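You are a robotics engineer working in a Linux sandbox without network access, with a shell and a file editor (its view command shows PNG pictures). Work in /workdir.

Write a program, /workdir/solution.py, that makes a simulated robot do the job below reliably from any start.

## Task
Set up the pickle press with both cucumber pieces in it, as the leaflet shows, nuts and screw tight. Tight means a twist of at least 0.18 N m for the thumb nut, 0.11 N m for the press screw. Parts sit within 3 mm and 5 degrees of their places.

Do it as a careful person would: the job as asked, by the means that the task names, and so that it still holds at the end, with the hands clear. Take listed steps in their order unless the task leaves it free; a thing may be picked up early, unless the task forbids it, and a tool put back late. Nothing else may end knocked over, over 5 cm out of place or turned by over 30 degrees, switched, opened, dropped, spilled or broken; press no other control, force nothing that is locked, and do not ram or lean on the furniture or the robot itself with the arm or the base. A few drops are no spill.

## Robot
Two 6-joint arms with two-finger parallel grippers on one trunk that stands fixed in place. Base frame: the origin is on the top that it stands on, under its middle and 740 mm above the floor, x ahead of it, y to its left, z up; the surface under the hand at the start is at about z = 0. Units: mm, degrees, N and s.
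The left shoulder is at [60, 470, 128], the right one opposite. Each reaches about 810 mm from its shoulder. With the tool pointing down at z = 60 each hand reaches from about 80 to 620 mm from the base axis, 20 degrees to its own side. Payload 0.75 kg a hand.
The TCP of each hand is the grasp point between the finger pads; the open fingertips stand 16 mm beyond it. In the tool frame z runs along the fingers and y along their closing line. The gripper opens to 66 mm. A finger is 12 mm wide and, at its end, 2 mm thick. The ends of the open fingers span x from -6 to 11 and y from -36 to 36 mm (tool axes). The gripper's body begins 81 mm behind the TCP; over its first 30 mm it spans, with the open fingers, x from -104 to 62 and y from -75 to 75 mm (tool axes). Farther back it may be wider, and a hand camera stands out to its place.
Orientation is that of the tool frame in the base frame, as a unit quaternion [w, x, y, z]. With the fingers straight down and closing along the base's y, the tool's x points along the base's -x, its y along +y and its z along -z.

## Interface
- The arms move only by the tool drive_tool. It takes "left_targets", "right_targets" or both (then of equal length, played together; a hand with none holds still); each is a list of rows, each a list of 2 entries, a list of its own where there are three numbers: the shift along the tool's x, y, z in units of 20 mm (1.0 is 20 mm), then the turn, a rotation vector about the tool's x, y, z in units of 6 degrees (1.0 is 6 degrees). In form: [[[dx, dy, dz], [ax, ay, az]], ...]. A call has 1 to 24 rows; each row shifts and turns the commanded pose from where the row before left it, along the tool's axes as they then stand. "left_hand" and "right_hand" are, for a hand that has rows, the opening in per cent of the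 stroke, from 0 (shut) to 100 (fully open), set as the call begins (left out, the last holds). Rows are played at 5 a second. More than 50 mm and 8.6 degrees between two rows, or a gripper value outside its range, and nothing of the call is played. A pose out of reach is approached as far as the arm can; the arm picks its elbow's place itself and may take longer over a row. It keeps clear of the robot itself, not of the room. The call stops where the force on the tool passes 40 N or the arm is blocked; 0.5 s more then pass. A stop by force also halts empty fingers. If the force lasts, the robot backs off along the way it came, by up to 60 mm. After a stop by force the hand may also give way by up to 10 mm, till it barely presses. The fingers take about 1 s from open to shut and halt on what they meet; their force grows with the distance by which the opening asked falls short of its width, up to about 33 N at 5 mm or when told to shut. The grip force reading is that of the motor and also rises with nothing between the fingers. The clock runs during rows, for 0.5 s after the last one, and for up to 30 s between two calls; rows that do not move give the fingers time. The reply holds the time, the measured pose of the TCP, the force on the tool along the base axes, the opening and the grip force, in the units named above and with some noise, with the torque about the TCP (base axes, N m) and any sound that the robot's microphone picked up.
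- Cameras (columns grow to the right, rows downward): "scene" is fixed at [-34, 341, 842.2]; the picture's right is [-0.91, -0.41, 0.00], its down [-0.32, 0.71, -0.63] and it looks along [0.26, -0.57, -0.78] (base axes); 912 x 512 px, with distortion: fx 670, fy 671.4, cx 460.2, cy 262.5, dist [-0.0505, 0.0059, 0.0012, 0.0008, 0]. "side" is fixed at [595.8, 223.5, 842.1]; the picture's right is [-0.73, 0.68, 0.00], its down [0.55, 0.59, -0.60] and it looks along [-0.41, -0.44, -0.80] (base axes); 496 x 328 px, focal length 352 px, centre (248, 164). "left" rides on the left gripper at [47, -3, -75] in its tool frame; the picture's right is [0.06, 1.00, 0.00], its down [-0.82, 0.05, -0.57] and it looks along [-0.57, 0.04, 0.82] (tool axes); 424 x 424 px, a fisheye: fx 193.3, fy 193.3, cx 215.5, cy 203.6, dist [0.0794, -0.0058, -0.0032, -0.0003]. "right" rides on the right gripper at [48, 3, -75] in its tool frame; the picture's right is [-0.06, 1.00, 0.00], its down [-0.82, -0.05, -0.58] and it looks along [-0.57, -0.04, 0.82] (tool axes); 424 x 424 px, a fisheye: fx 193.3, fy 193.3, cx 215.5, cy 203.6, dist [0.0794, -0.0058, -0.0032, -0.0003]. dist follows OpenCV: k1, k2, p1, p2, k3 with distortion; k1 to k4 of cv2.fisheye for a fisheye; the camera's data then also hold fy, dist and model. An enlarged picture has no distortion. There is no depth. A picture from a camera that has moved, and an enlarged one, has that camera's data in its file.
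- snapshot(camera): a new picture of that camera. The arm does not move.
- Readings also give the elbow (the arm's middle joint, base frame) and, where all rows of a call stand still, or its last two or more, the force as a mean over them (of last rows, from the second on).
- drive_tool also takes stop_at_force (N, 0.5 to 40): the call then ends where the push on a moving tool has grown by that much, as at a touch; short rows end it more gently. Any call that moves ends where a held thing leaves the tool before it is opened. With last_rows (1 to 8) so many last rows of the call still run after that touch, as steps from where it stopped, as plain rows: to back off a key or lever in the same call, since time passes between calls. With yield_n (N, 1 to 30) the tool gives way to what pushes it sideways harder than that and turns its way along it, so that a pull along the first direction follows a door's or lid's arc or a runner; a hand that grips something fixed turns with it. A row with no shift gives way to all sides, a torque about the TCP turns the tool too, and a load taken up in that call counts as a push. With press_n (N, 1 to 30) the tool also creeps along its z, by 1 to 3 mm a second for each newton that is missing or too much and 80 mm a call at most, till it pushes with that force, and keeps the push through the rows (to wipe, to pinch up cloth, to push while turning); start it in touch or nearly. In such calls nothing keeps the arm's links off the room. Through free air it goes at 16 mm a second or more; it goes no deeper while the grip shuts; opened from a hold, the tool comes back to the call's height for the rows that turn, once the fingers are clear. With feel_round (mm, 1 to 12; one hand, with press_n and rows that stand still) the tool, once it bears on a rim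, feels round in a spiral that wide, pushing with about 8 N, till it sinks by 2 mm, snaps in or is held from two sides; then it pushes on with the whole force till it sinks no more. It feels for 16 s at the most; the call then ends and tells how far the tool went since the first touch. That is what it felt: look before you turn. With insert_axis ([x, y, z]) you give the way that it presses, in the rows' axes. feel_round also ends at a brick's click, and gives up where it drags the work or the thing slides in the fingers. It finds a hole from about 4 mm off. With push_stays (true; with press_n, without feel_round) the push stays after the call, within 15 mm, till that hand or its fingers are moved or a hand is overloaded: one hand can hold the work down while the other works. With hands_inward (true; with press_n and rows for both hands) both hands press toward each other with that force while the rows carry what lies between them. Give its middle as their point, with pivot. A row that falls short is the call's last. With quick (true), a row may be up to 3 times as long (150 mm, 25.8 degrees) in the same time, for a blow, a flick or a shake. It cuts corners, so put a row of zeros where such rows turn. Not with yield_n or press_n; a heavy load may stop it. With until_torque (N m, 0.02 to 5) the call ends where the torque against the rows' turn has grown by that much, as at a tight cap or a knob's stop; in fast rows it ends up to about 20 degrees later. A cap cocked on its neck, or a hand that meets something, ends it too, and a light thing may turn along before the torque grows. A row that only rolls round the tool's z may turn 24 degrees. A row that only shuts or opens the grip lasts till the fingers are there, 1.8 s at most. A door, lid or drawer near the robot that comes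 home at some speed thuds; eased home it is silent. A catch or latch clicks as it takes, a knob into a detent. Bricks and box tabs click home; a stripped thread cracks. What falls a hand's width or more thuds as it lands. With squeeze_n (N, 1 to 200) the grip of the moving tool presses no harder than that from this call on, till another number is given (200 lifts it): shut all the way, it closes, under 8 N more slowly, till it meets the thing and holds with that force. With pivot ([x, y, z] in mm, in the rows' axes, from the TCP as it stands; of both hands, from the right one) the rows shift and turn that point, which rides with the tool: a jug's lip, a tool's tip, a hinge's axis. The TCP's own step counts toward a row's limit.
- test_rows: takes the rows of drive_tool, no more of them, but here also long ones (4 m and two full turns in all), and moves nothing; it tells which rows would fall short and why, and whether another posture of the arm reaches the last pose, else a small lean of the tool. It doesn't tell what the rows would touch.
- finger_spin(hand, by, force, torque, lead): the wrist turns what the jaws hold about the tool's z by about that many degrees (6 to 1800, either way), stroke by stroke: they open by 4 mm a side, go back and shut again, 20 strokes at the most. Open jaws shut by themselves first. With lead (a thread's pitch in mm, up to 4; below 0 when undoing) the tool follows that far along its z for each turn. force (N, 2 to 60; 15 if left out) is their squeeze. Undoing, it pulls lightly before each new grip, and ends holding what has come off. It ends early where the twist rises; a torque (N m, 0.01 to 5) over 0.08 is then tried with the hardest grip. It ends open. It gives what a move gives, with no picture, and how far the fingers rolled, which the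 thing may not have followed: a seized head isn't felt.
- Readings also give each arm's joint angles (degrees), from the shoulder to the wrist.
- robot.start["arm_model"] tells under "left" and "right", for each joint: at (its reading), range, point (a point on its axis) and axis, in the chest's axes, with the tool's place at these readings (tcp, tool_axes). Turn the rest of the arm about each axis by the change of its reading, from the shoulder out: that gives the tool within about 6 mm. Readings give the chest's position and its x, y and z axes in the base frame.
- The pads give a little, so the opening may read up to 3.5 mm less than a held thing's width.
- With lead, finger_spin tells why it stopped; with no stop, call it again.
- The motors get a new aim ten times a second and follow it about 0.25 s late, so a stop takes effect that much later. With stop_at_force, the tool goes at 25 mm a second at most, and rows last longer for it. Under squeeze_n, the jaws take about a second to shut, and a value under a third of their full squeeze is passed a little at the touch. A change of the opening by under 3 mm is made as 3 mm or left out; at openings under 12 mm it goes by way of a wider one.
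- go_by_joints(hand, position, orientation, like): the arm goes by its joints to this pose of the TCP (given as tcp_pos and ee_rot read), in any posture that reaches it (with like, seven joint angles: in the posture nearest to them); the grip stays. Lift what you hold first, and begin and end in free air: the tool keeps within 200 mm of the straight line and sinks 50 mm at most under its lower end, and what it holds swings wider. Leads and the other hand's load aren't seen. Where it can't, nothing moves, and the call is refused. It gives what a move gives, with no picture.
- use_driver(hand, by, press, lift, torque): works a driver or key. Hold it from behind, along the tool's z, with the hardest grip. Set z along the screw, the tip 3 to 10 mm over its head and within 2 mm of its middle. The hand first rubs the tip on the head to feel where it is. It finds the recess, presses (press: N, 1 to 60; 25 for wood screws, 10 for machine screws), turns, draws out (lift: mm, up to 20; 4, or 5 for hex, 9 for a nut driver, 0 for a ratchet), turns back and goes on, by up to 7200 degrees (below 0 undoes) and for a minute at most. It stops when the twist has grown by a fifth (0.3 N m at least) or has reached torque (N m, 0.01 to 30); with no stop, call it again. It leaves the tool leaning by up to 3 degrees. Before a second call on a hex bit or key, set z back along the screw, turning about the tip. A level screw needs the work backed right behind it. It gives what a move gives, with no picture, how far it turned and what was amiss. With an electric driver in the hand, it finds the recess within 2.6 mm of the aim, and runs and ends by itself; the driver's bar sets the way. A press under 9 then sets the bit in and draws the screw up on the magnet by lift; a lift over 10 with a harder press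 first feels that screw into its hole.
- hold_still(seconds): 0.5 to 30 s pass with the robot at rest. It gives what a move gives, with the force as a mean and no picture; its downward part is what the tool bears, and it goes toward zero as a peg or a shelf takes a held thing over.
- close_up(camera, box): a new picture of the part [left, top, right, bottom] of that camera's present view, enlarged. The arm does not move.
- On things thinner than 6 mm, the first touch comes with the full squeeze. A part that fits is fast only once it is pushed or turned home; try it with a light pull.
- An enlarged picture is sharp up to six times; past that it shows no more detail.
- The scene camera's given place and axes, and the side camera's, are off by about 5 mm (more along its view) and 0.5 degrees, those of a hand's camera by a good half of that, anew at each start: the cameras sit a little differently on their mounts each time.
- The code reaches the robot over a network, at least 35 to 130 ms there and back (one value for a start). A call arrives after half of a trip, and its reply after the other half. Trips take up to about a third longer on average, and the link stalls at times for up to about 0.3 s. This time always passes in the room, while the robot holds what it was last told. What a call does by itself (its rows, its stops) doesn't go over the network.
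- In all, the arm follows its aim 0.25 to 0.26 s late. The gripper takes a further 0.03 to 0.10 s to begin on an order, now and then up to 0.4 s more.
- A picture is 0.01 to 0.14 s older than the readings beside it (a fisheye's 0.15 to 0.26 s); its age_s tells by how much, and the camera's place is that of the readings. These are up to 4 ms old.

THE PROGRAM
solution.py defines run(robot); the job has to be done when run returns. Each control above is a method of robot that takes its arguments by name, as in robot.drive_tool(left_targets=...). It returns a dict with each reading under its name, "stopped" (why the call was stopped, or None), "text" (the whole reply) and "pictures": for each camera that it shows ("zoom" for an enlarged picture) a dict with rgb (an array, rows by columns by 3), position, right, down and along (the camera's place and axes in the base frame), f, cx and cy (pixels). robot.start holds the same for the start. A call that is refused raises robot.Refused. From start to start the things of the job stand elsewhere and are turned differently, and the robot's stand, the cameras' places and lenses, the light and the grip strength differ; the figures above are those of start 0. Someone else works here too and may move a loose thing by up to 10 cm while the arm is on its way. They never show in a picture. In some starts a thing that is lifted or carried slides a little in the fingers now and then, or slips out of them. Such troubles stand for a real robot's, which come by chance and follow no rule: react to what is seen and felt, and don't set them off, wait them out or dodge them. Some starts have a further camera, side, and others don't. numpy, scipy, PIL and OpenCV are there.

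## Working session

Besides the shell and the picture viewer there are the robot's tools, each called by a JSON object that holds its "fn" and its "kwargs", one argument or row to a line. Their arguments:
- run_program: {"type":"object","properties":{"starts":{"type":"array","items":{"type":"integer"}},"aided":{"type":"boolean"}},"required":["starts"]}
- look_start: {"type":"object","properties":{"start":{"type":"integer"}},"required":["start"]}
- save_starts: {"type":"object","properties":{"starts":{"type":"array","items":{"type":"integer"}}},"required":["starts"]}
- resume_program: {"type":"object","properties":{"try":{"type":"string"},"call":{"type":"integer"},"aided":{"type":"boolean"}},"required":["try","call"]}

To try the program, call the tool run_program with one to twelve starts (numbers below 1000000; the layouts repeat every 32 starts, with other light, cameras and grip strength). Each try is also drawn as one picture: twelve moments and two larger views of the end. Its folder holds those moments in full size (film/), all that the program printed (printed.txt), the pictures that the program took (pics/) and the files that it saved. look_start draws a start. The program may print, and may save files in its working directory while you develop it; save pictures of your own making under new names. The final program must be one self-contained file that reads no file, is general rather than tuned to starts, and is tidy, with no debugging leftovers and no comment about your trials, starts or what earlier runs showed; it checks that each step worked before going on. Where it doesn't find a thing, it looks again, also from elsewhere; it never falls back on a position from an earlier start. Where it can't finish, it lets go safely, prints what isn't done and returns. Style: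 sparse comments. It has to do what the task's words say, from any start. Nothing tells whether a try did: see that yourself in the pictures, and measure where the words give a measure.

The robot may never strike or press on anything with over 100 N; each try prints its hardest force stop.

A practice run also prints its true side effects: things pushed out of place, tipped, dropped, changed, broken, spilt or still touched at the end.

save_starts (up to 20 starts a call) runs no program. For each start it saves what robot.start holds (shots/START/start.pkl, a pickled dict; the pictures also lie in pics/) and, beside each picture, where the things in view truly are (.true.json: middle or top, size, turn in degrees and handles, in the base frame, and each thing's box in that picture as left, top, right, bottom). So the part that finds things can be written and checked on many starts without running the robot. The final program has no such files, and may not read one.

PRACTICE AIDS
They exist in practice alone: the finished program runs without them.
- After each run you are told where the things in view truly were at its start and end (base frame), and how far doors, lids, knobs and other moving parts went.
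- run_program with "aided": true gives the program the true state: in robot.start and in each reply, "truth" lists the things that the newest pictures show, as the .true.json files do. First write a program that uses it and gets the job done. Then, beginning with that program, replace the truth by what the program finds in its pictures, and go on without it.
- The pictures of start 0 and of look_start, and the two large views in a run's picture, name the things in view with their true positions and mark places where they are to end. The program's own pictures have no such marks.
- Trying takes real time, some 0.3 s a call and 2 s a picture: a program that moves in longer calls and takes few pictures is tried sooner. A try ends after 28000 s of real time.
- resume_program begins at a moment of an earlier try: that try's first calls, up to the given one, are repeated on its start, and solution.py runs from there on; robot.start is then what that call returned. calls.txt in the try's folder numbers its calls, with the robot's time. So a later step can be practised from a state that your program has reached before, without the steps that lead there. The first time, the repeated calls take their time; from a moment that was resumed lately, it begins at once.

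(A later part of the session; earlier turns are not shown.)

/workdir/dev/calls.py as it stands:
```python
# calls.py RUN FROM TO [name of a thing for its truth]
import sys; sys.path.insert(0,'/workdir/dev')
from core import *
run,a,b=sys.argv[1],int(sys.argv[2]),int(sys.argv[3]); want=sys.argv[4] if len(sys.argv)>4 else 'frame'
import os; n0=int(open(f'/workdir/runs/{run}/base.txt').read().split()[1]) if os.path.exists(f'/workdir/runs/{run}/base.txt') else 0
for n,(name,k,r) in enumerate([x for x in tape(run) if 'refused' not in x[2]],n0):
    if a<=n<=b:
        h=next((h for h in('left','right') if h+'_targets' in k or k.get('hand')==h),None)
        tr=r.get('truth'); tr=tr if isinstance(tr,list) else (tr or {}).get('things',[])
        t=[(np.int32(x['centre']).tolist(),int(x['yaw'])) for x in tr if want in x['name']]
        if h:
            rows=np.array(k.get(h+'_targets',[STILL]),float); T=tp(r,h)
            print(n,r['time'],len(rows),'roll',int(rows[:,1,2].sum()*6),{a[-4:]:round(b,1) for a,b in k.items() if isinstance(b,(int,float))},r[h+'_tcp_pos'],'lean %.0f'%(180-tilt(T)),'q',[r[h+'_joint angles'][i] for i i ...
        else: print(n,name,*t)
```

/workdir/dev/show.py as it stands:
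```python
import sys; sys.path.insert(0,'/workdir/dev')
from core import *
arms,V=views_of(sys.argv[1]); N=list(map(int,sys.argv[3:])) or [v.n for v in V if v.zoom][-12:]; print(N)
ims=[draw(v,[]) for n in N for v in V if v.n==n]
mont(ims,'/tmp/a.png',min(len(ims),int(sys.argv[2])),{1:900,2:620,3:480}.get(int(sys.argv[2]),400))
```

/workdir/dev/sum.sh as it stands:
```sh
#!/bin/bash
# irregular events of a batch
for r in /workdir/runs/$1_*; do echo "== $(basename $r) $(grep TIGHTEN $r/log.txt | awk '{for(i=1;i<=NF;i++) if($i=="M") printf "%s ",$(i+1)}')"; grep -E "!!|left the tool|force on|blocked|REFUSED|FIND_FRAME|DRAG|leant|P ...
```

{"fn": "run_program", "kwargs": {
  "starts": [123,124,125,126,127,128,129,131,132,133,134,140]
}}

```text
start 123: the program ran to its end; ended at 910 s after 525 calls; force stops 0; side effects: none; picture: runs/049_start123/film.png
truly, at the start (base frame, mm): enamel dish middle [356.0, 135.0, 25.0], turned 78.0 degrees; cucumber piece middle [193.0, 54.0, 21.0], turned 92.0 degrees; cucumber piece middle [139.0, 109.0, 15.0], turned 75.0 degrees; drop lid middle [417.0, -415.0, 15.0], turned 131.0 degrees; yoke bar middle [202.0, -126.0, 8.0], turned -87.0 degrees; thumb nut middle [105.0, -328.0, 8.0], turned 104.0 degrees; thumb nut middle [133.0, -222.0, 8.0], turned 110.0 degrees; press screw middle [120.0, -3.0, 21.0], turned -19.0 degrees; bamboo board middle [225.0, 95.0, 5.0], turned -90.0 degrees; screw stand middle [250.0, -298.0, 11.0], turned -90.0 degrees; press frame middle [345.0, -120.0, 62.0], turned -90.0 degrees; new cartridge middle [285.0, 300.0, 38.0], turned 90.0 degrees; leaflet middle [560.0, -99.0, 133.0], turned -93.0 degrees; lock knob middle [305.0, 470.0, 159.0], turned -90.0 degrees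; sealing collar middle [305.0, 470.0, 116.0], turned -90.0 degrees; filter housing middle [305.0, 470.0, 87.0], turned 90.0 degrees
truly, at the end (base frame, mm): enamel dish middle [342.0, -121.0, 47.0], turned 92.0 degrees; cucumber piece middle [321.0, -121.0, 41.0], turned 91.0 degrees; cucumber piece middle [365.0, -119.0, 41.0], turned 92.0 degrees; drop lid middle [342.0, -122.0, 71.0], turned 92.0 degrees; yoke bar middle [343.0, -121.0, 100.0], turned -89.0 degrees; thumb nut middle [345.0, -212.0, 116.0], turned 57.0 degrees; thumb nut middle [340.0, -32.0, 116.0], turned 36.0 degrees; press screw middle [343.0, -121.0, 117.0], turned -177.0 degrees; lock knob middle [305.0, 470.0, 159.0], turned -90.0 degrees; filter housing middle [305.0, 470.0, 87.0], turned 90.0 degrees; stained cartridge middle [305.0, 470.0, 70.0], turned 90.0 degrees; new cartridge middle [285.0, 300.0, 38.0], turned 90.0 degrees; screw stand middle [250.0, -298.0, 11.0], turned -90.0 degrees; leaflet middle [564.0, 500.0, 133.0], turned -90.0 degrees; press frame middle [343.0, -122.0, 62.0], turned -89.0 degrees; steel tray middle [285.0, 660.0, 14.0], turned -90.0 degrees

start 124: the program ran to its end; ended at 805 s after 473 calls; force stops 0; side effects: none; picture: runs/049_start124/film.png
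truly, at the start (base frame, mm): enamel dish middle [371.0, 115.0, 25.0], turned -1.0 degrees; cucumber piece middle [94.0, 202.0, 15.0], turned 37.0 degrees; cucumber piece middle [321.0, 231.0, 15.0], turned 151.0 degrees; drop lid middle [39.0, -233.0, 15.0], turned -7.0 degrees; yoke bar middle [117.0, -29.0, 8.0], turned -97.0 degrees; thumb nut middle [456.0, -357.0, 8.0], turned -65.0 degrees; thumb nut middle [187.0, -110.0, 8.0], turned 108.0 degrees; press screw middle [355.0, -265.0, 21.0], turned -41.0 degrees; press frame middle [345.0, -70.0, 62.0], turned -90.0 degrees; leaflet middle [568.0, -72.0, 133.0], turned -91.0 degrees; new cartridge middle [285.0, 350.0, 38.0], turned 90.0 degrees; bamboo board middle [225.0, 145.0, 5.0], turned -90.0 degrees; screw stand middle [250.0, -248.0, 11.0], turned -90.0 degrees; lock knob middle [305.0, 520.0, 159.0], turned -90.0 degrees; filter housing middle [305.0, 520.0, 87.0], turned 90.0 degrees; stained cartridge middle [305.0, 520.0, 70.0], turned 90.0 degrees
truly, at the end (base frame, mm): enamel dish middle [343.0, -69.0, 47.0], turned 90.0 degrees; cucumber piece middle [366.0, -61.0, 41.0], turned 90.0 degrees; cucumber piece middle [319.0, -66.0, 41.0], turned 90.0 degrees; drop lid middle [343.0, -68.0, 71.0], turned -90.0 degrees; yoke bar middle [342.0, -69.0, 100.0], turned -90.0 degrees; thumb nut middle [343.0, 21.0, 116.0], turned -84.0 degrees; thumb nut middle [343.0, -159.0, 116.0], turned 69.0 degrees; press screw middle [342.0, -69.0, 117.0], turned -136.0 degrees; lock knob middle [305.0, 520.0, 159.0], turned -90.0 degrees; filter housing middle [305.0, 520.0, 87.0], turned 90.0 degrees; stained cartridge middle [305.0, 520.0, 70.0], turned 90.0 degrees; new cartridge middle [285.0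, 350.0, 38.0], turned 90.0 degrees; screw stand middle [250.0, -248.0, 11.0], turned -90.0 degrees; leaflet middle [564.0, 550.0, 133.0], turned -90.0 degrees; bamboo board middle [225.0, 145.0, 5.0], turned -90.0 degrees; press frame middle [343.0, -69.0, 62.0], turned -90.0 degrees

start 125: the program ran to its end; ended at 779 s after 446 calls; force stops 0; side effects: none; picture: runs/049_start125/film.png
truly, at the start (base frame, mm): enamel dish middle [425.0, 71.0, 25.0], turned 172.0 degrees; cucumber piece middle [277.0, 60.0, 21.0], turned 87.0 degrees; cucumber piece middle [149.0, 128.0, 15.0], turned -14.0 degrees; drop lid middle [441.0, -316.0, 15.0], turned -71.0 degrees; yoke bar middle [221.0, -89.0, 8.0], turned -91.0 degrees; thumb nut middle [185.0, -306.0, 8.0], turned -162.0 degrees; thumb nut middle [245.0, -486.0, 8.0], turned -89.0 degrees; press screw middle [365.0, -453.0, 21.0], turned -79.0 degrees; bamboo board middle [276.0, 102.0, 5.0], turned -88.0 degrees; press frame middle [395.0, -120.0, 62.0], turned -90.0 degrees; new cartridge middle [335.0, 300.0, 38.0], turned 90.0 degrees; leaflet middle [614.0, -120.0, 133.0], turned -90.0 degrees; screw stand middle [300.0, -298.0, 11.0], turned -90.0 degrees; lock knob middle [355.0, 470.0, 159.0], turned -90.0 degrees; sealing collar middle [355.0, 470.0, 116.0], turned -90.0 degrees; filter housing middle [355.0, 470.0, 87.0], turned 90.0 degrees
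truly, at the end (base frame, mm): enamel dish middle [386.0, -122.0, 47.0], turned -88.0 degrees; cucumber piece middle [361.0, -121.0, 41.0], turned 92.0 degrees; cucumber piece middle [409.0, -116.0, 41.0], turned -88.0 degrees; drop lid middle [386.0, -122.0, 71.0], turned -88.0 degrees; yoke bar middle [385.0, -122.0, 100.0], turned -88.0 degrees; thumb nut middle [389.0, -212.0, 116.0], turned 102.0 degrees; thumb nut middle [382.0, -32.0, 116.0], turned 1.0 degrees; press screw middle [385.0, -122.0, 117.0], turned -163.0 degrees; lock knob middle [355.0, 470.0, 159.0], turned -90.0 degrees; filter housing middle [355.0, 470.0, 87.0], turned 90.0 degrees; new cartridge middle [335.0, 300.0, 38.0], turned 90.0 degrees; screw stand middle [300.0, -298.0, 11.0], turned -90.0 degrees; leaflet middle [614.0, 500.0, 133.0], turned -90.0 degrees; press frame middle [385.0, -122.0, 62.0], turned -88.0 degrees; bamboo board middle [276.0, 102.0, 5.0], turned -88.0 degrees

start 126: the program ran to its end; ended at 878 s after 488 calls; force stops 0; side effects: filter new was pushed out of place; picture: runs/049_start126/film.png
truly, at the start (base frame, mm): enamel dish middle [423.0, 137.0, 25.0], turned -84.0 degrees; cucumber piece middle [157.0, 26.0, 15.0], turned -131.0 degrees; cucumber piece middle [120.0, 166.0, 15.0], turned -14.0 degrees; drop lid middle [516.0, -350.0, 15.0], turned -101.0 degrees; yoke bar middle [168.0, -110.0, 8.0], turned -162.0 degrees; thumb nut middle [265.0, -496.0, 8.0], turned -72.0 degrees; thumb nut middle [273.0, -392.0, 8.0], turned 52.0 degrees; press screw middle [390.0, -410.0, 21.0], turned -74.0 degrees; screw stand middle [300.0, -298.0, 11.0], turned -90.0 degrees; bamboo board middle [275.0, 95.0, 5.0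], turned -90.0 degrees; press frame middle [395.0, -120.0, 62.0], turned -90.0 degrees; leaflet middle [595.0, -43.0, 133.0], turned -92.0 degrees; new cartridge middle [335.0, 300.0, 38.0], turned 90.0 degrees; lock knob middle [355.0, 470.0, 159.0], turned -90.0 degrees; sealing collar middle [355.0, 470.0, 116.0], turned -90.0 degrees; filter housing middle [355.0, 470.0, 87.0], turned 90.0 degrees
truly, at the end (base frame, mm): enamel dish middle [389.0, -120.0, 47.0], turned 87.0 degrees; cucumber piece middle [366.0, -116.0, 41.0], turned -93.0 degrees; cucumber piece middle [413.0, -118.0, 41.0], turned -93.0 degrees; drop lid middle [391.0, -120.0, 71.0], turned -93.0 degrees; yoke bar middle [391.0, -119.0, 100.0], turned -93.0 degrees; thumb nut middle [395.0, -29.0, 116.0], turned -168.0 degrees; thumb nut middle [384.0, -209.0, 116.0], turned 36.0 degrees; press screw middle [391.0, -119.0, 117.0], turned 162.0 degrees; lock knob middle [355.0, 470.0, 159.0], turned -90.0 degrees; filter housing middle [355.0, 470.0, 87.0], turned 90.0 degrees; stained cartridge middle [355.0, 470.0, 70.0], turned 90.0 degrees; new cartridge middle [286.0, 320.0, 38.0], turned 8.0 degrees; screw stand middle [300.0, -298.0, 11.0], turned -90.0 degrees; leaflet middle [614.0, 500.0, 133.0], turned -90.0 degrees; steel tray middle [335.0, 660.0, 14.0], turned -90.0 degrees; press frame middle [390.0, -119.0, 62.0], turned -93.0 degrees

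start 127: the program ran to its end; ended at 814 s after 468 calls; force stops 0; side effects: none; picture: runs/049_start127/film.png
truly, at the start (base frame, mm): enamel dish middle [444.0, 149.0, 25.0], turned -85.0 degrees; cucumber piece middle [264.0, 93.0, 21.0], turned -91.0 degrees; cucumber piece middle [219.0, -137.0, 15.0], turned 112.0 degrees; drop lid middle [154.0, -318.0, 15.0], turned -79.0 degrees; yoke bar middle [97.0, -35.0, 8.0], turned -89.0 degrees; thumb nut middle [314.0, -408.0, 8.0], turned -14.0 degrees; thumb nut middle [381.0, -525.0, 8.0], turned 115.0 degrees; press screw middle [433.0, -416.0, 21.0], turned -39.0 degrees; bamboo board middle [295.0, 92.0, 5.0], turned -91.0 degrees; press frame middle [395.0, -120.0, 62.0], turned -90.0 degrees; screw stand middle [300.0, -298.0, 11.0], turned -90.0 degrees; leaflet middle [583.0, -162.0, 133.0], turned -90.0 degrees; new cartridge middle [335.0, 300.0, 38.0], turned 90.0 degrees
truly, at the end (base frame, mm): enamel dish middle [386.0, -119.0, 47.0], turned -90.0 degrees; cucumber piece middle [361.0, -117.0, 41.0], turned -90.0 degrees; cucumber piece middle [409.0, -124.0, 41.0], turned 90.0 degrees; drop lid middle [387.0, -119.0, 71.0], turned -90.0 degrees; yoke bar middle [386.0, -120.0, 100.0], turned -91.0 degrees; thumb nut middle [386.0, -209.0, 116.0], turned -5.0 degrees; thumb nut middle [387.0, -29.0, 116.0], turned 112.0 degrees; press screw middle [386.0, -120.0, 117.0], turned -159.0 degrees; lock knob middle [355.0, 470.0, 159.0], turned -90.0 degrees; filter housing middle [355.0, 470.0, 87.0], turned 90.0 degrees; stained cartridge middle [355.0, 470.0, 70.0], turned 90.0 degrees; new cartridge middle [335.0, 300.0, 38.0], turned 90.0 degrees; screw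 stand middle [300.0, -298.0, 11.0], turned -90.0 degrees; leaflet middle [614.0, 500.0, 133.0], turned -90.0 degrees; press frame middle [387.0, -119.0, 62.0], turned -90.0 degrees; steel tray middle [335.0, 660.0, 14.0], turned -90.0 degrees

start 128: the program ran to its end; ended at 775 s after 460 calls; force stops 0; side effects: none; picture: runs/049_start128/film.png
truly, at the start (base frame, mm): enamel dish middle [412.0, 57.0, 25.0], turned 92.0 degrees; cucumber piece middle [198.0, -188.0, 15.0], turned -81.0 degrees; cucumber piece middle [219.0, -11.0, 21.0], turned -105.0 degrees; drop lid middle [370.0, -448.0, 15.0], turned 161.0 degrees; yoke bar middle [269.0, -195.0, 8.0], turned -83.0 degrees; thumb nut middle [164.0, -303.0, 8.0], turned -12.0 degrees; thumb nut middle [147.0, -366.0, 8.0], turned 79.0 degrees; press screw middle [388.0, -335.0, 21.0], turned -5.0 degrees; bamboo board middle [189.0, -3.0, 5.0], turned -105.0 degrees; screw stand middle [300.0, -348.0, 11.0], turned -90.0 degrees; press frame middle [395.0, -170.0, 62.0], turned -90.0 degrees; new cartridge middle [335.0, 250.0, 38.0], turned 90.0 degrees; leaflet middle [582.0, -160.0, 133.0], turned -92.0 degrees; lock knob middle [355.0, 420.0, 159.0], turned -90.0 degrees; sealing collar middle [355.0, 420.0, 116.0], turned -90.0 degrees; filter housing middle [355.0, 420.0, 87.0], turned 90.0 degrees
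truly, at the end (base frame, mm): enamel dish middle [390.0, -172.0, 47.0], turned 94.0 degrees; cucumber piece middle [414.0, -168.0, 41.0], turned -86.0 degrees; cucumber piece middle [365.0, -173.0, 41.0], turned -86.0 degrees; drop lid middle [387.0, -172.0, 71.0], turned -86.0 degrees; yoke bar middle [390.0, -172.0, 100.0], turned -86.0 degrees; thumb nut middle [384.0, -81.0, 116.0], turned -45.0 degrees; thumb nut middle [397.0, -261.0, 116.0], turned 11.0 degrees; press screw middle [390.0, -172.0, 117.0], turned -117.0 degrees; screw stand middle [300.0, -348.0, 11.0], turned -90.0 degrees; new cartridge middle [335.0, 250.0, 38.0], turned 90.0 degrees; press frame middle [391.0, -171.0, 62.0], turned -86.0 degrees; leaflet middle [614.0, 450.0, 133.0], turned -90.0 degrees; leaflet middle [582.0, -160.0, 133.0], turned -92.0 degrees

start 129: the program ran to its end; ended at 298 s after 139 calls; force stops 0; side effects: none; picture: runs/049_start129/film.png
truly, at the start (base frame, mm): enamel dish middle [323.0, 177.0, 25.0], turned -119.0 degrees; cucumber piece middle [42.0, 169.0, 18.0], turned -164.0 degrees; cucumber piece middle [152.0, 192.0, 22.0], turned -39.0 degrees; drop lid middle [340.0, -340.0, 15.0], turned -84.0 degrees; yoke bar middle [126.0, 14.0, 8.0], turned 65.0 degrees; thumb nut middle [158.0, -370.0, 8.0], turned -143.0 degrees; thumb nut middle [13.0, -309.0, 8.0], turned -44.0 degrees; press screw middle [79.0, -168.0, 21.0], turned -45.0 degrees; press frame middle [295.0, -70.0, 62.0], turned -90.0 degrees; leaflet middle [517.0, -62.0, 133.0], turned -91.0 degrees; new cartridge middle [235.0, 350.0, 38.0], turned 90.0 degrees; bamboo board middle [133.0, 215.0, 5.0], turned -53.0 degrees; screw stand middle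 [200.0, -248.0, 11.0], turned -90.0 degrees; lock knob middle [255.0, 520.0, 159.0], turned -117.0 degrees; filter housing middle [256.0, 521.0, 87.0], turned 107.0 degrees; stained cartridge middle [255.0, 520.0, 70.0], turned 90.0 degrees
truly, at the end (base frame, mm): enamel dish middle [286.0, -71.0, 47.0], turned -90.0 degrees; cucumber piece middle [264.0, -64.0, 41.0], turned -90.0 degrees; cucumber piece middle [296.0, -68.0, 41.0], turned -90.0 degrees; drop lid middle [340.0, -340.0, 15.0], turned -84.0 degrees; yoke bar middle [126.0, 14.0, 8.0], turned 65.0 degrees; thumb nut middle [158.0, -370.0, 8.0], turned -143.0 degrees; thumb nut middle [13.0, -309.0, 8.0], turned -44.0 degrees; press screw middle [79.0, -168.0, 21.0], turned -45.0 degrees; lock knob middle [255.0, 520.0, 159.0], turned -117.0 degrees; leaflet middle [517.0, -62.0, 133.0], turned -91.0 degrees; press frame middle [287.0, -71.0, 62.0], turned -90.0 degrees; filter housing middle [256.0, 521.0, 87.0], turned 107.0 degrees; stained cartridge middle [255.0, 520.0, 70.0], turned 90.0 degrees; new cartridge middle [235.0, 350.0, 38.0], turned 90.0 degrees; screw stand middle [200.0, -248.0, 11.0], turned -90.0 degrees; leaflet middle [514.0, 550.0, 133.0], turned -90.0 degrees

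start 131: the program ran to its end; ended at 964 s after 576 calls; force stops 0; side effects: none; picture: runs/049_start131/film.png
truly, at the start (base frame, mm): enamel dish middle [447.0, 219.0, 25.0], turned 10.0 degrees; cucumber piece middle [245.0, 263.0, 15.0], turned -2.0 degrees; cucumber piece middle [350.0, 109.0, 15.0], turned 171.0 degrees; drop lid middle [298.0, -360.0, 15.0], turned 17.0 degrees; yoke bar middle [235.0, -72.0, 8.0], turned -90.0 degrees; thumb nut middle [133.0, -34.0, 8.0], turned 127.0 degrees; thumb nut middle [103.0, -342.0, 8.0], turned 59.0 degrees; press screw middle [128.0, -222.0, 21.0], turned 118.0 degrees; press frame middle [345.0, -70.0, 62.0], turned -90.0 degrees; screw stand middle [250.0, -248.0, 11.0], turned -90.0 degrees; bamboo board middle [225.0, 145.0, 5.0], turned -90.0 degrees; leaflet middle [552.0, -112.0, 133.0], turned -90.0 degrees; new cartridge middle [285.0, 350.0, 38.0], turned 90.0 degrees; filter housing middle [305.0, 520.0, 87.0], turned 90.0 degrees; stained cartridge middle [305.0, 520.0, 70.0], turned 90.0 degrees
truly, at the end (base frame, mm): enamel dish middle [361.0, -49.0, 47.0], turned -101.0 degrees; cucumber piece middle [338.0, -42.0, 41.0], turned -101.0 degrees; cucumber piece middle [385.0, -54.0, 41.0], turned 79.0 degrees; drop lid middle [362.0, -50.0, 71.0], turned 79.0 degrees; yoke bar middle [362.0, -50.0, 100.0], turned -102.0 degrees; thumb nut middle [344.0, -138.0, 116.0], turned 54.0 degrees; thumb nut middle [380.0, 39.0, 116.0], turned 97.0 degrees; press screw middle [362.0, -50.0, 117.0], turned -165.0 degrees; filter housing middle [305.0, 520.0, 87.0], turned 90.0 degrees; stained cartridge middle [305.0, 520.0, 70.0], turned 90.0 degrees; new cartridge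 middle [285.0, 350.0, 38.0], turned 90.0 degrees; screw stand middle [250.0, -248.0, 11.0], turned -90.0 degrees; leaflet middle [564.0, 550.0, 133.0], turned -90.0 degrees; bamboo board middle [225.0, 145.0, 5.0], turned -90.0 degrees; leaflet middle [552.0, -112.0, 133.0], turned -90.0 degrees; press frame middle [362.0, -49.0, 62.0], turned -101.0 degrees

start 132: the program ran to its end; ended at 1027 s after 604 calls; force stops 0; side effects: none; picture: runs/049_start132/film.png
truly, at the start (base frame, mm): enamel dish middle [419.0, 180.0, 25.0], turned -105.0 degrees; cucumber piece middle [124.0, 195.0, 15.0], turned -19.0 degrees; cucumber piece middle [140.0, 22.0, 15.0], turned 1.0 degrees; drop lid middle [406.0, -305.0, 15.0], turned 77.0 degrees; yoke bar middle [169.0, -270.0, 8.0], turned -91.0 degrees; thumb nut middle [288.0, -329.0, 8.0], turned 16.0 degrees; thumb nut middle [226.0, -117.0, 8.0], turned -148.0 degrees; press screw middle [129.0, -75.0, 21.0], turned 155.0 degrees; bamboo board middle [275.0, 145.0, 5.0], turned -90.0 degrees; press frame middle [395.0, -70.0, 62.0], turned -90.0 degrees; screw stand middle [300.0, -248.0, 11.0], turned -90.0 degrees; new cartridge middle [335.0, 350.0, 38.0], turned 90.0 degrees; leaflet middle [614.0, -70.0, 133.0], turned -90.0 degrees
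truly, at the end (base frame, mm): enamel dish middle [398.0, -59.0, 47.0], turned -89.0 degrees; cucumber piece middle [377.0, -60.0, 41.0], turned -89.0 degrees; cucumber piece middle [423.0, -55.0, 41.0], turned 91.0 degrees; drop lid middle [400.0, -59.0, 71.0], turned 91.0 degrees; yoke bar middle [399.0, -58.0, 100.0], turned -89.0 degrees; thumb nut middle [398.0, 32.0, 116.0], turned -3.0 degrees; thumb nut middle [401.0, -148.0, 116.0], turned -128.0 degrees; press screw middle [399.0, -58.0, 117.0], turned -50.0 degrees; lock knob middle [355.0, 520.0, 159.0], turned -90.0 degrees; filter housing middle [355.0, 520.0, 87.0], turned 90.0 degrees; new cartridge middle [335.0, 350.0, 38.0], turned 90.0 degrees; stained cartridge middle [355.0, 520.0, 70.0], turned 90.0 degrees; screw stand middle [300.0, -248.0, 11.0], turned -90.0 degrees; bamboo board middle [275.0, 145.0, 5.0], turned -90.0 degrees; leaflet middle [613.0, 550.0, 133.0], turned -90.0 degrees; press frame middle [399.0, -58.0, 62.0], turned -89.0 degrees

start 133: the program ran to its end; ended at 814 s after 492 calls; force stops 0; side effects: none; picture: runs/049_start133/film.png
truly, at the start (base frame, mm): enamel dish middle [410.0, 156.0, 25.0], turned 107.0 degrees; cucumber piece middle [94.0, 45.0, 15.0], turned 126.0 degrees; cucumber piece middle [284.0, 94.0, 21.0], turned -75.0 degrees; drop lid middle [410.0, -412.0, 15.0], turned -34.0 degrees; yoke bar middle [243.0, -107.0, 8.0], turned -102.0 degrees; thumb nut middle [168.0, -105.0, 8.0], turned 65.0 degrees; thumb nut middle [80.0, -204.0, 8.0], turned -10.0 degrees; press screw middle [192.0, -330.0, 21.0], turned 123.0 degrees; bamboo board middle [254.0, 86.0, 5.0], turned -75.0 degrees; press frame middle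 [395.0, -120.0, 62.0], turned -90.0 degrees; new cartridge middle [335.0, 300.0, 38.0], turned 90.0 degrees; screw stand middle [300.0, -298.0, 11.0], turned -90.0 degrees; leaflet middle [609.0, -51.0, 133.0], turned -92.0 degrees; lock knob middle [355.0, 470.0, 159.0], turned -90.0 degrees; sealing collar middle [355.0, 470.0, 116.0], turned -90.0 degrees; filter housing middle [355.0, 470.0, 87.0], turned 90.0 degrees
truly, at the end (base frame, mm): enamel dish middle [389.0, -117.0, 47.0], turned 90.0 degrees; cucumber piece middle [413.0, -114.0, 41.0], turned 91.0 degrees; cucumber piece middle [370.0, -118.0, 41.0], turned -92.0 degrees; drop lid middle [390.0, -117.0, 71.0], turned 90.0 degrees; yoke bar middle [388.0, -117.0, 100.0], turned -90.0 degrees; thumb nut middle [388.0, -208.0, 116.0], turned 20.0 degrees; thumb nut middle [387.0, -28.0, 116.0], turned -131.0 degrees; press screw middle [388.0, -117.0, 117.0], turned -169.0 degrees; lock knob middle [355.0, 470.0, 159.0], turned -90.0 degrees; filter housing middle [355.0, 470.0, 87.0], turned 90.0 degrees; stained cartridge middle [355.0, 470.0, 70.0], turned 90.0 degrees; new cartridge middle [335.0, 300.0, 38.0], turned 90.0 degrees; screw stand middle [300.0, -298.0, 11.0], turned -90.0 degrees; leaflet middle [614.0, 500.0, 133.0], turned -90.0 degrees; steel tray middle [335.0, 660.0, 14.0], turned -90.0 degrees; press frame middle [388.0, -118.0, 62.0], turned -90.0 degrees

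start 134: the program ran to its end; ended at 848 s after 491 calls; force stops 0; side effects: none; picture: runs/049_start134/film.png
truly, at the start (base frame, mm): enamel dish middle [426.0, 114.0, 25.0], turned -89.0 degrees; cucumber piece middle [201.0, 192.0, 19.0], turned 96.0 degrees; cucumber piece middle [119.0, 44.0, 15.0], turned -121.0 degrees; drop lid middle [244.0, -466.0, 15.0], turned -161.0 degrees; yoke bar middle [224.0, -151.0, 8.0], turned -90.0 degrees; thumb nut middle [161.0, -117.0, 8.0], turned 104.0 degrees; thumb nut middle [149.0, -205.0, 8.0], turned 44.0 degrees; press screw middle [82.0, -301.0, 21.0], turned 115.0 degrees; bamboo board middle [256.0, 103.0, 5.0], turned -96.0 degrees; screw stand middle [250.0, -298.0, 11.0], turned -90.0 degrees; press frame middle [345.0, -120.0, 62.0], turned -90.0 degrees; leaflet middle [547.0, -192.0, 133.0], turned -95.0 degrees; new cartridge middle [285.0, 300.0, 38.0], turned 90.0 degrees
truly, at the end (base frame, mm): enamel dish middle [337.0, -119.0, 47.0], turned -91.0 degrees; cucumber piece middle [317.0, -118.0, 41.0], turned 90.0 degrees; cucumber piece middle [361.0, -117.0, 41.0], turned -90.0 degrees; drop lid middle [337.0, -120.0, 71.0], turned -90.0 degrees; yoke bar middle [335.0, -120.0, 100.0], turned -91.0 degrees; thumb nut middle [335.0, -209.0, 116.0], turned 53.0 degrees; thumb nut middle [337.0, -29.0, 116.0], turned 26.0 degrees; press screw middle [335.0, -120.0, 117.0], turned -172.0 degrees; lock knob middle [305.0, 470.0, 159.0], turned -90.0 degrees; filter housing middle [305.0, 470.0, 87.0], turned 90.0 degrees; stained cartridge middle [305.0, 470.0, 70.0], turned 90.0 degrees; new cartridge middle [285.0, 300.0, 38.0], turned 90.0 degrees; screw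 stand middle [250.0, -298.0, 11.0], turned -90.0 degrees; leaflet middle [564.0, 500.0, 133.0], turned -90.0 degrees; leaflet middle [547.0, -192.0, 133.0], turned -95.0 degrees; press frame middle [336.0, -119.0, 62.0], turned -91.0 degrees

start 140: the program ran to its end; ended at 927 s after 519 calls; force stops 0; side effects: none; picture: runs/049_start140/film.png
truly, at the start (base frame, mm): enamel dish middle [480.0, 190.0, 25.0], turned 110.0 degrees; cucumber piece middle [333.0, 109.0, 21.0], turned -83.0 degrees; cucumber piece middle [149.0, 36.0, 15.0], turned 49.0 degrees; drop lid middle [423.0, -467.0, 15.0], turned 154.0 degrees; yoke bar middle [270.0, -140.0, 8.0], turned -101.0 degrees; thumb nut middle [190.0, -467.0, 8.0], turned 66.0 degrees; thumb nut middle [187.0, -326.0, 8.0], turned -158.0 degrees; press screw middle [158.0, -88.0, 21.0], turned 14.0 degrees; screw stand middle [300.0, -298.0, 11.0], turned -90.0 degrees; bamboo board middle [331.0, 64.0, 5.0], turned -95.0 degrees; press frame middle [395.0, -120.0, 62.0], turned -90.0 degrees; leaflet middle [594.0, -141.0, 133.0], turned -92.0 degrees; new cartridge middle [335.0, 300.0, 38.0], turned 90.0 degrees; lock knob middle [355.0, 470.0, 159.0], turned -90.0 degrees
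truly, at the end (base frame, mm): enamel dish middle [390.0, -121.0, 47.0], turned 91.0 degrees; cucumber piece middle [366.0, -122.0, 41.0], turned -89.0 degrees; cucumber piece middle [413.0, -114.0, 41.0], turned 91.0 degrees; drop lid middle [391.0, -121.0, 71.0], turned -89.0 degrees; yoke bar middle [390.0, -120.0, 100.0], turned -89.0 degrees; thumb nut middle [389.0, -30.0, 116.0], turned 91.0 degrees; thumb nut middle [392.0, -210.0, 116.0], turned 157.0 degrees; press screw middle [390.0, -120.0, 117.0], turned -158.0 degrees; lock knob middle [355.0, 470.0, 159.0], turned -90.0 degrees; filter housing middle [355.0, 470.0, 87.0], turned 90.0 degrees; stained cartridge middle [355.0, 470.0, 70.0], turned 90.0 degrees; new cartridge middle [335.0, 300.0, 38.0], turned 90.0 degrees; screw stand middle [300.0, -298.0, 11.0], turned -90.0 degrees; leaflet middle [614.0, 500.0, 133.0], turned -90.0 degrees; steel tray middle [335.0, 660.0, 14.0], turned -90.0 degrees; press frame middle [390.0, -120.0, 62.0], turned -89.0 degrees
```

```bash
cd /workdir && dev/sum.sh 049; echo; cut -c1-190 runs/049_start129/log.txt | grep -v settle | tail -70
```

```text
== 049_start123 0.34 0.33 0.52 
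[ 136.4] STOPPED drive_tool stopped in row 5 (left hand): the held thing left the tool; the commanded pose is now the measured one
[ 143.8]   spot #62 True dish [319.   159.31   0.05] h78.5 t0.0 s0.95/163
[ 143.8] !! inspect Retry  1495
[ 162.2] STOPPED drive_tool stopped in row 7 (left hand): the held thing left the tool; the commanded pose is now the measured one
[ 169.5]   spot #78 False dish [318.99 158.06 146.14] h77.6 t0.1 s0.74/126
[ 174.2]   spot #80 True dish [225.45 192.46  -0.  ] h105.4 t0.0 s0.74/126
[ 174.2] !! inspect Retry  1495
[ 301.1]   spot #156 True lid [ 351.77 -364.64    0.1 ] h131.6 t0.0 s0.94/937
[ 301.1] !! pick Retry  1440
[ 308.7] !! pick Retry  1445
[ 564.4] STOPPED drive_tool stopped in row 7 (right hand): the held thing left the tool; the commanded pose is now the measured on
[ 569.8]   spot #328 True nut [ 145.75 -205.09   -0.  ] h2.9 t0.0 s1.00/80
[ 787.2]   FIND_FRAME #452 frame [ 345.56 -115.99   -0.98] h92.2 t0.1 s0.88/146
== 049_start124 0.3 0.33 0.59 
[ 677.4]   FIND_FRAME #394 frame [344.58 -71.44  -0.33] h89.7 t0.2 s0.82/162
[ 718.9]   FIND_FRAME #418 frame [344.38 -71.43  -0.49] h89.8 t0.1 s0.98/184
== 049_start125 0.34 0.36 0.42 
[ 660.3]   FIND_FRAME #375 frame [ 378.56 -125.13   -1.81] h91.7 t0.5 s0.93/142
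== 049_start126 0.28 0.28 0.42 
[ 131.1]   spot #51 True dish [434.35 214.5   -0.  ] h96.1 t0.0 s0.72/679
[ 131.1] !! pick Retry  1440
[ 145.9] STOPPED drive_tool stopped in row 6 (left hand): the held thing left the tool; the commanded pose is now the measured one
[ 153.9]   spot #65 True dish [394.91 212.01   0.11] h94.8 t0.0 s0.93/157
[ 153.9] !! inspect Retry  1495
[ 692.9] STOPPED drive_tool stopped in row 7 (right hand): the held thing left the tool; the commanded pose is now the measured on
[ 701.1]   spot #386 True screw [ 376.06 -350.84    9.  ] h44.4 t180.0 s0.82/102
[ 712.0] !! pick Retry  1460
[ 717.7] !! pick Retry  1460
== 049_start127 0.39 0.39 0.39 
[ 688.8]   FIND_FRAME #392 frame [ 392.92 -114.12   -0.36] h90.0 t0.7 s0.95/144
== 049_start128 0.38 0.3 0.57 
[ 161.4]   spot #71 True cucumber [133.03 -93.34  11.03] h132.5 t91.9 s0.93/1048
[ 161.4] !! pick Retry  1440
[ 176.8] !! pick Retry  1445
[ 471.5]   FIND_FRAME #269 frame [ 386.23 -172.06   -0.37] h92.6 t0.2 s0.97/190
[ 690.1]   FIND_FRAME #407 frame [ 388.19 -172.32   -0.99] h93.7 t0.3 s1.00/188
== 049_start129 
[ 267.5] !! pick Retry  1473
[ 279.0]   spot #132 False cucumber [315.08 -61.46  61.04] h89.6 t90.4 s0.70/136
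[ 287.2]   spot #135 False cucumber [315.08 -61.46  61.04] h89.6 t90.4 s0.70/136
[ 292.0]   spot #137 False cucumber [315.08 -61.46  61.04] h89.6 t90.4 s0.70/136
[ 298.3]   spot #139 True cucumber [290.32 -72.09  37.38] h88.7 t89.7 s0.70/136
[ 298.3] !! pick Retry  1440
[ 298.3] !! drag Failed no hand can get at the cucumber 1348
== 049_start131 0.32 0.37 0.41 
[ 127.3]   spot #51 True dish [481.6  171.45   0.09] h10.3 t0.0 s0.80/652
[ 127.3] !! pick Retry  1440
[ 714.4] STOPPED drive_tool stopped in row 12 (left hand): the held thing left the tool; the commanded pose is now the measured on
[ 739.6]   FIND_FRAME #436 frame [360.25 -50.95  -0.18] h78.5 t0.2 s0.83/165
[ 837.9]   FIND_FRAME #499 frame [359.36 -49.87   0.06] h79.2 t0.2 s0.98/151
== 049_start132 0.39 0.29 0.42 
[ 411.3]   spot #227 True nut [ 272.13 -116.7    12.99] h-162.5 t90.0 s0.93/143
[ 411.3] !! pick Retry  1440
[ 427.2] STOPPED drive_tool stopped in row 5 (right hand): the held thing left the tool; the commanded pose is now the measured on
[ 435.4]   spot #239 True nut [292.94 -66.52  -0.  ] h-10.0 t0.0 s0.59/46
[ 443.3] !! pick Retry  1445
[ 466.2]   spot #253 False screw [153.33 -81.95  21.18] h-32.5 t90.9 s0.60/127
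[ 504.1]   spot #274 False screw [153.33 -81.95  21.18] h-32.5 t90.9 s0.60/127
[ 904.9]   FIND_FRAME #527 frame [403.93 -54.43   0.73] h91.3 t0.7 s0.87/161
== 049_start133 0.32 0.41 0.45 
[ 272.0] STOPPED drive_tool stopped in row 6 (right hand): the held thing left the tool; the commanded pose is now the measured on
[ 277.9]   spot #144 True lid [ 410.79 -414.94    0.11] h145.8 t0.0 s1.00/228
[ 680.3] !! pick Retry  1468
== 049_start134 0.36 0.38 0.39 
[ 518.5]   spot #294 True nut [ 192.64 -247.21    0.01] h2.6 t0.0 s0.91/145
[ 518.5] !! pick Retry  1440
[ 719.3]   FIND_FRAME #409 frame [ 335.56 -120.88   -0.95] h89.0 t0.5 s0.94/145
== 049_start140 0.35 0.37 0.4 
[ 272.2]   spot #124 False cucumber [205.  75.  15.] h90.0 t90.0 s0.91/185
[ 277.0]   spot #126 False cucumber [205.  75.  15.] h90.0 t90.0 s0.91/185
[ 282.8]   spot #128 True cucumber [246.34 141.2   17.21] h90.0 t95.4 s0.91/185
[ 282.8] !! pick Retry  1440
[ 584.6] !! pick Retry  1468

[  88.7] cartridge [233.83 347.16  -0.18] h6.0 t0.0 s0.92/98 0.76
[ 115.1] == checkpoint survey call 47
[ 115.1] PLAN dish [319.41 172.39   0.97] left final=True cost 1.0 lean 0 G [ 0. 41. 42.] goal [290.02 -73.63  22.13] tilt 0>0
[ 123.3]   refit #51 True dish [320.64 173.63   0.52] h60.4 t0.0 s1.00/168
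[ 127.8]   picked #54 w 2.4 off [-0.81 -0.11  0.1   0.16 -0.26 -0.01]
[ 135.9]   refit #58 True dish [291.81 -73.63  48.24] h89.5 t3.2 s0.96/117
[ 135.9]   inspect #58 w 2.4 off [-0.35  0.31  0.42  0.32 -0.35 -0.3 ] dish [291.81 -73.63  48.24] h89.5 t3.2 s0.96/117
[ 135.9]   refit #58 True frame [290.34 -73.62   1.02] h89.3 t0.0 s0.97/37
[ 145.2]   sink True [-0.46 -0.29 -0.72] F [-3.7  9.7 -1.9]
[ 145.2]   lower #65 [0.46 0.29 0.72 0.85 0.37 0.03] F [-3.7  9.7 -1.9]
[ 149.7]   refit #70 True frame [290.44 -73.92   1.75] h89.4 t0.3 s0.92/156
[ 149.7]   refit #70 True dish [290.93 -73.57  22.99] h89.1 t0.1 s1.00/169
[ 149.7]   check #70 [ 0.54  0.26 -0.77  0.13  0.08 -0.32]
[ 150.8] == checkpoint seat_dish call 71
[ 150.8] PLAN cucumber [150.04 191.11  21.59] left final=True cost 6.3 lean 1 G [-9. -0.  0.] goal [307.9  -73.81  46.  ] tilt 89>90
[ 164.5]   refit #74 True cucumber [149.41 191.66  21.71] h141.0 t87.6 s1.00/203
[ 169.9]   picked #78 w 27.9 off [-0.81 -0.01 -1.03  0.07 -0.25 -0.37]
[ 177.0]   refit #82 True cucumber [305.99 -76.   105.18] h86.7 t92.9 s1.00/161
[ 177.0]   inspect #82 w 27.9 off [-1.23  0.54  2.1   0.08 -3.44  0.41] cucumber [305.99 -76.   105.18] h86.7 t92.9 s1.00/161
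[ 177.0]   refit #82 True frame [290.76 -73.41   1.42] h89.4 t0.3 s1.00/47
[ 182.5]   sink True [ 1.03 -2.58  8.93] F [-3.9 11.5 -2.4]
[ 184.9]   sink True [ 0.58 -2.83  1.95] F [  2.7 -12.8  -1.6]
[ 184.9]   lower #87 [-0.58  2.83 -2.95  0.92  0.14  0.1 ] F [  2.7 -12.8  -1.6]
[ 190.5]   refit #93 True frame [290.45 -73.5    1.03] h89.2 t0.3 s0.74/72
[ 190.5]   refit #93 True cucumber [314.21 -71.23  40.24] h90.3 t90.3 s0.94/190
[ 190.5]   check #93 [ 2.38 -0.34 -1.06 -1.02  4.69  1.36]
[ 190.5] PLAN cucumber [ 40.05 169.22  17.13] left final=True cost 12.7 lean 11 G [-9.98 -0.    3.31] goal [273.86 -72.78  45.22] tilt 85>90
[ 206.0]   refit #97 True cucumber [ 40.31 168.59  17.55] h14.9 t85.5 s0.87/175
[ 212.7]   picked #102 w 27.6 off [ 0.23  0.04 -0.86 -0.24 -0.2  -0.14]
[ 225.8]   refit #107 True cucumber [275.29 -73.59 110.13] h89.6 t92.1 s0.82/133
[ 225.8]   inspect #107 w 27.6 off [-0.53  0.53  1.78 -0.22 -1.88 -0.01] cucumber [275.29 -73.59 110.13] h89.6 t92.1 s0.82/133
[ 225.8]   refit #107 True frame [290.68 -72.09   0.99] h89.1 t0.5 s0.82/49
[ 229.7]   sink True [ 1.63 -2.76  7.48] F [-2.   3.9  0.1]
[ 233.0]   sink True [ 3.04 -2.11 -0.03] F [-1.5  2.8  4.3]
[ 233.0]   lower #110 [-3.04  2.11 -0.97  0.47  0.56 -0.08] F [-1.5  2.8  4.3]
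[ 243.3]   refit #116 True frame [290.74 -73.45   0.67] h89.3 t0.3 s0.71/72
[ 243.3]   refit #116 True cucumber [265.41 -69.82  37.25] h89.3 t89.4 s0.95/178
[ 243.3]   check #116 [-4.46  0.67 -3.73  0.1  -1.18  0.47]
[ 245.4]   refit #119 True frame [290.41 -73.46   0.55] h89.3 t0.2 s0.80/135
[ 245.4]   refit #119 True cucumber [315.45 -56.36  57.21] h89.4 t87.9 s0.77/125
[ 245.4]   check #119 [ 1.24 14.86 16.45  2.35  1.1  -1.  ]
[ 245.4] PLAN cucumber [315.45 -56.36  57.21] right final=True cost 6.2 lean 2 G [-9.  0. -0.] goal [307.86 -73.44  44.81] tilt 88>90
[ 260.0]   refit #123 True cucumber [315.08 -61.46  61.04] h89.6 t90.4 s0.70/136
[ 267.5] !! pick Retry  1473
[ 267.5] PLAN cucumber [315.08 -61.46  61.04] right final=True cost 8.1 lean 0 G [-9. -0.  0.] goal [307.86 -73.44  44.81] tilt 90>90
[ 279.0]   refit #132 False cucumber [315.08 -61.46  61.04] h89.6 t90.4 s0.70/136
[ 279.0]   spot #132 False cucumber [315.08 -61.46  61.04] h89.6 t90.4 s0.70/136
[ 287.2]   spot #135 False cucumber [315.08 -61.46  61.04] h89.6 t90.4 s0.70/136
[ 292.0]   spot #137 False cucumber [315.08 -61.46  61.04] h89.6 t90.4 s0.70/136
[ 298.3]   spot #139 True cucumber [290.32 -72.09  37.38] h88.7 t89.7 s0.70/136
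[ 298.3] !! pick Retry  1440
[ 298.3] PLAN cucumber [290.32 -72.09  37.38] right final=True cost inf lean 0 G [-9.  0. -0.] goal [307.86 -73.44  44.81] tilt 90>90
[ 298.3] !! drag Failed no hand can get at the cucumber 1348
[ 298.3] Traceback (most recent call last):
  File "trial", line 15, in run
  File "solution.py", line 1855, in load_cucumbers
    self.bring(piece, goals, put)
    ~~~~~~~~~~^^^^^^^^^^^^^^^^^^^
  File "solution.py", line 1661, in bring
    self.drag(thing)
    ~~~~~~~~~^^^^^^^
  File "hooks", line 39, in g
  File "solution.py", line 1450, in drag
    arm, G, way = dragging(self.arms, self.room, thing)
                  ~~~~~~~~^^^^^^^^^^^^^^^^^^^^^^^^^^^^^
  File "solution.py", line 1348, in dragging
    raise Failed(f"no hand can get at the {thing.kind}")
<run_path>.Failed: no hand can get at the cucumber

[ 298.3] wall 550
```

View /workdir/runs/049_start126/film.png

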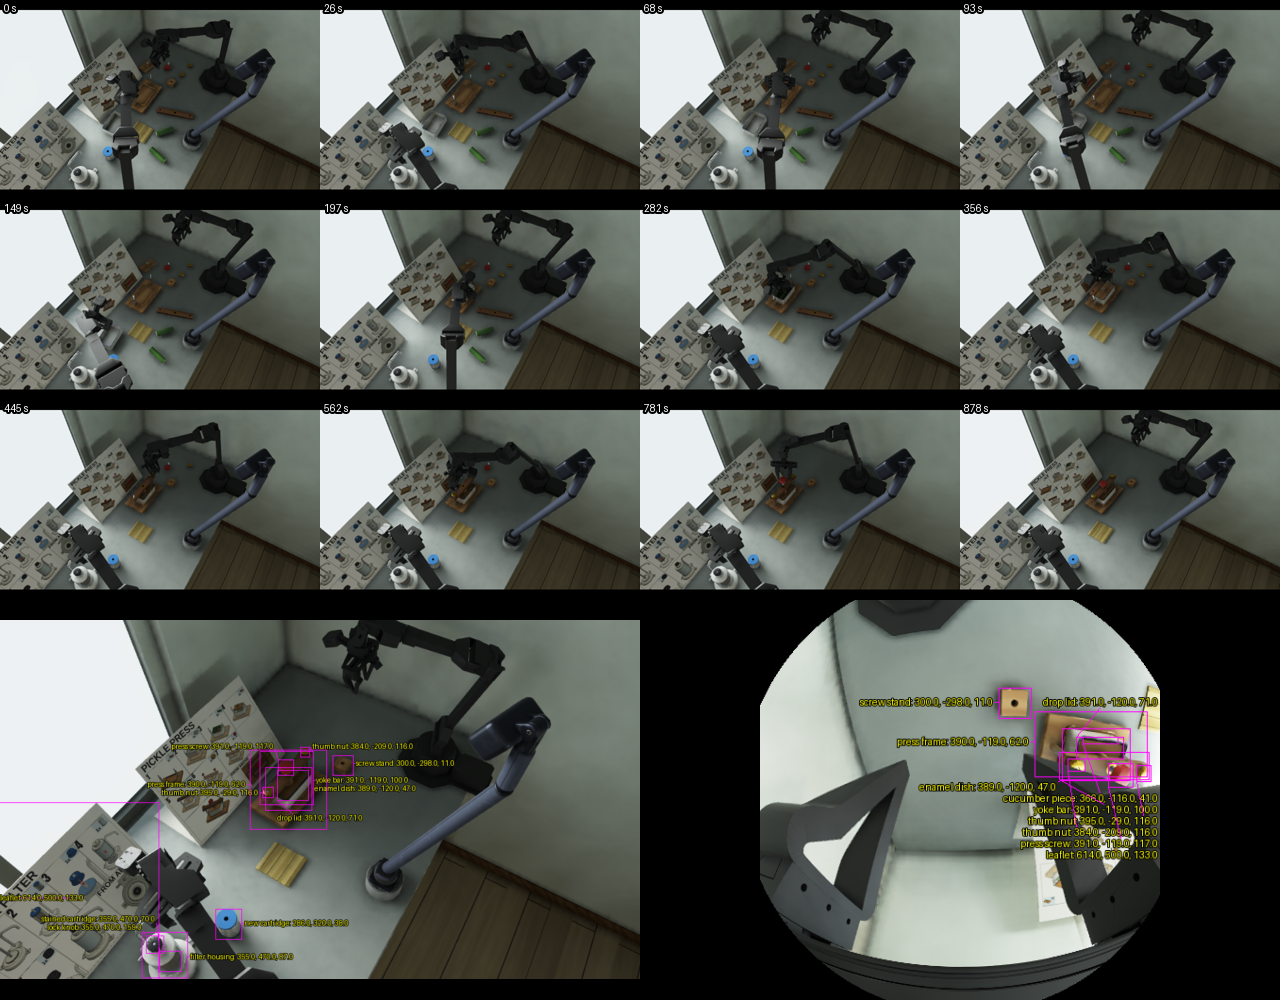

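```bash
cd /workdir && awk -F'[][]' '$2+0>85 && $2+0<185' runs/049_start126/log.txt | cut -c1-180; python3 dev/calls.py 049_start126 52 70; python3 dev/show.py 049_start126 3 50 53 62 64 67
```

```text
[  97.5] right [-0.49 -0.08  0.32  0.7   1.69 -1.81 -0.11  0.45  2.39 -0.61 -0.7   0.12  0.14 -0.05]
[  97.5] left [-1.53  0.63 -0.67  3.5   1.21  1.29 -0.25  0.49  1.65  0.44 -1.57 -0.48  0.34  0.04]
[  97.5] frame [ 389.9  -120.48    0.19] h89.6 t0.1 s0.93/3510 0.0
[  97.5] cucumber [117.27 168.54  14.79] h165.7 t89.9 s0.82/563 0.92
[  97.5] cucumber [151.78  27.66  14.72] h48.6 t89.3 s0.88/603 0.91
[  97.5] board [270.49  96.16  -0.6 ] h89.7 t0.1 s0.98/400 0.84
[  97.5] screw [ 377.98 -391.5    19.79] h105.7 t89.1 s0.77/177 0.84
[  97.5] yoke [ 162.25 -109.24   -0.53] h17.8 t0.1 s0.84/1660 0.89
[  97.5] lid [ 510.29 -352.65   -0.29] h78.8 t0.3 s0.83/1076 0.89
[  97.5] stand [ 293.45 -298.38   -0.11] h-0.2 t0.0 s0.97/580 0.85
[  97.5] nut [ 266.16 -391.34   -0.23] h-5.7 t0.0 s0.96/154 0.91
[  97.5] nut [ 257.23 -496.31   -0.16] h-3.2 t0.0 s0.87/137 0.93
[  97.5] dish [419.13 136.71  -0.1 ] h95.6 t0.1 s0.72/679 0.59
[  97.5] cartridge [331.98 300.98  -0.03] h-2.2 t0.0 s0.89/87 0.53
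[ 124.6] == checkpoint survey call 48
[ 124.6] PLAN dish [419.13 136.71  -0.1 ] left final=True cost 9.1 lean 28 G [ 5.63 41.   43.12] goal [ 389.87 -120.46   22.19] tilt 0>0
[ 131.1]   refit #51 False dish [419.13 136.71  -0.1 ] h95.6 t0.1 s0.72/679
[ 131.1]   spot #51 True dish [434.35 214.5   -0.  ] h96.1 t0.0 s0.72/679
[ 131.1] !! pick Retry  1440
[ 131.1] PLAN dish [434.35 214.5   -0.  ] left final=True cost 9.3 lean 28 G [ 5.63 41.   43.12] goal [ 389.87 -120.46   22.19] tilt 0>0
[ 135.9]   refit #54 True dish [435.25 213.27   0.17] h96.0 t0.1 s0.93/157
[ 140.5]   picked #57 w 2.5 off [-2.42  0.12 -1.05 -0.09 -0.3   0.22]
[ 145.9] STOPPED drive_tool stopped in row 6 (left hand): the held thing left the tool; the commanded pose is now the measured one
[ 145.9]   refit #61 False dish [428.41 216.36 161.92] h96.3 t1.0 s0.93/157
[ 153.9]   spot #65 True dish [394.91 212.01   0.11] h94.8 t0.0 s0.93/157
[ 153.9] !! inspect Retry  1495
[ 153.9] PLAN dish [394.91 212.01   0.11] left final=True cost 10.0 lean 28 G [ -5.63 -41.    43.12] goal [ 389.87 -120.46   22.19] tilt 0>0
[ 161.8]   refit #68 True dish [396.07 211.04   0.33] h95.0 t0.1 s1.00/169
[ 166.7]   picked #71 w 2.5 off [ 0.83 -0.07  1.22  0.22 -0.21  0.32]
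[ 180.7]   refit #76 True dish [ 391.54 -116.53   43.99] h-89.3 t0.7 s0.91/103
[ 180.7]   inspect #76 w 2.5 off [ 2.06  0.42  0.44  0.12  0.1  -0.55] dish [ 391.54 -116.53   43.99] h-89.3 t0.7 s0.91/103
[ 180.7]   refit #76 True frame [ 389.26 -120.47    0.93] h89.4 t0.1 s0.90/35
52 135.9 8 roll 0 {'hand': 100.0} [396.6, 240.6, 92.0] lean 30 q [5.7, 115.7, -78.8] w 66.0 F [0.7, 0.2, 2.2]
53 snapshot
54 close_up
55 137.6 3 roll 0 {'hand': 39.4} [398.4, 231.8, 73.5] lean 31 q [8.6, 116.0, -80.3] w 25.9 F [1.4, 0.8, 2.6]
56 139.1 4 roll 0 {} [400.3, 219.6, 46.8] lean 30 q [12.7, 116.2, -82.0] w 25.9 F [-0.6, 0.3, 1.6]
57 140.5 2 roll 0 {'ze_n': 200, 'hand': 0.0} [399.9, 219.7, 46.3] lean 30 q [12.7, 116.2, -81.7] w 2.5 F [-0.9, 1.6, 4.2]
58 141.8 3 roll 0 {} [396.6, 220.7, 52.9] lean 30 q [11.7, 116.0, -79.5] w 2.5 F [-0.2, -0.1, -5.3]
59 145.9 24 roll 5 {} [391.4, 218.3, 210.3] lean 31 q [-0.2, 99.1, -62.2] w 0.0 F [-0.3, 0.9, -1.4]
60 snapshot
61 close_up
62 148.7 2 roll 0 {'hand': 100.0} [391.4, 218.3, 210.3] lean 31 q [-0.2, 99.0, -62.2] w 65.5 F [0.3, 0.0, -0.1]
63 149.6 1 roll 0 {} [391.5, 218.3, 210.3] lean 31 q [-0.2, 99.0, -62.2] w 65.5 F [0.2, 0.5, -0.2]
64 153.9 18 roll -76 {'hand': 100.0} [464.5, 212.8, 279.2] lean 3 q [30.0, 36.3, 29.2] w 65.5 F [-7.5, 4.6, -5.1]
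65 snapshot
66 161.8 24 roll -100 {'hand': 100.0} [437.1, 186.8, 84.6] lean 25 q [41.1, 58.4, 140.0] w 65.5 F [-2.9, 0.8, 1.6]
67 snapshot
68 close_up
69 163.5 3 roll -1 {'hand': 39.4} [437.5, 196.0, 67.1] lean 25 q [40.4, 63.0, 140.5] w 25.6 F [6.5, -7.1, -1.0]
70 165.2 5 roll 0 {} [436.0, 210.3, 41.6] lean 25 q [39.8, 69.2, 141.3] w 25.6 F [5.4, -4.1, -0.8]
[50, 53, 62, 64, 67]
```

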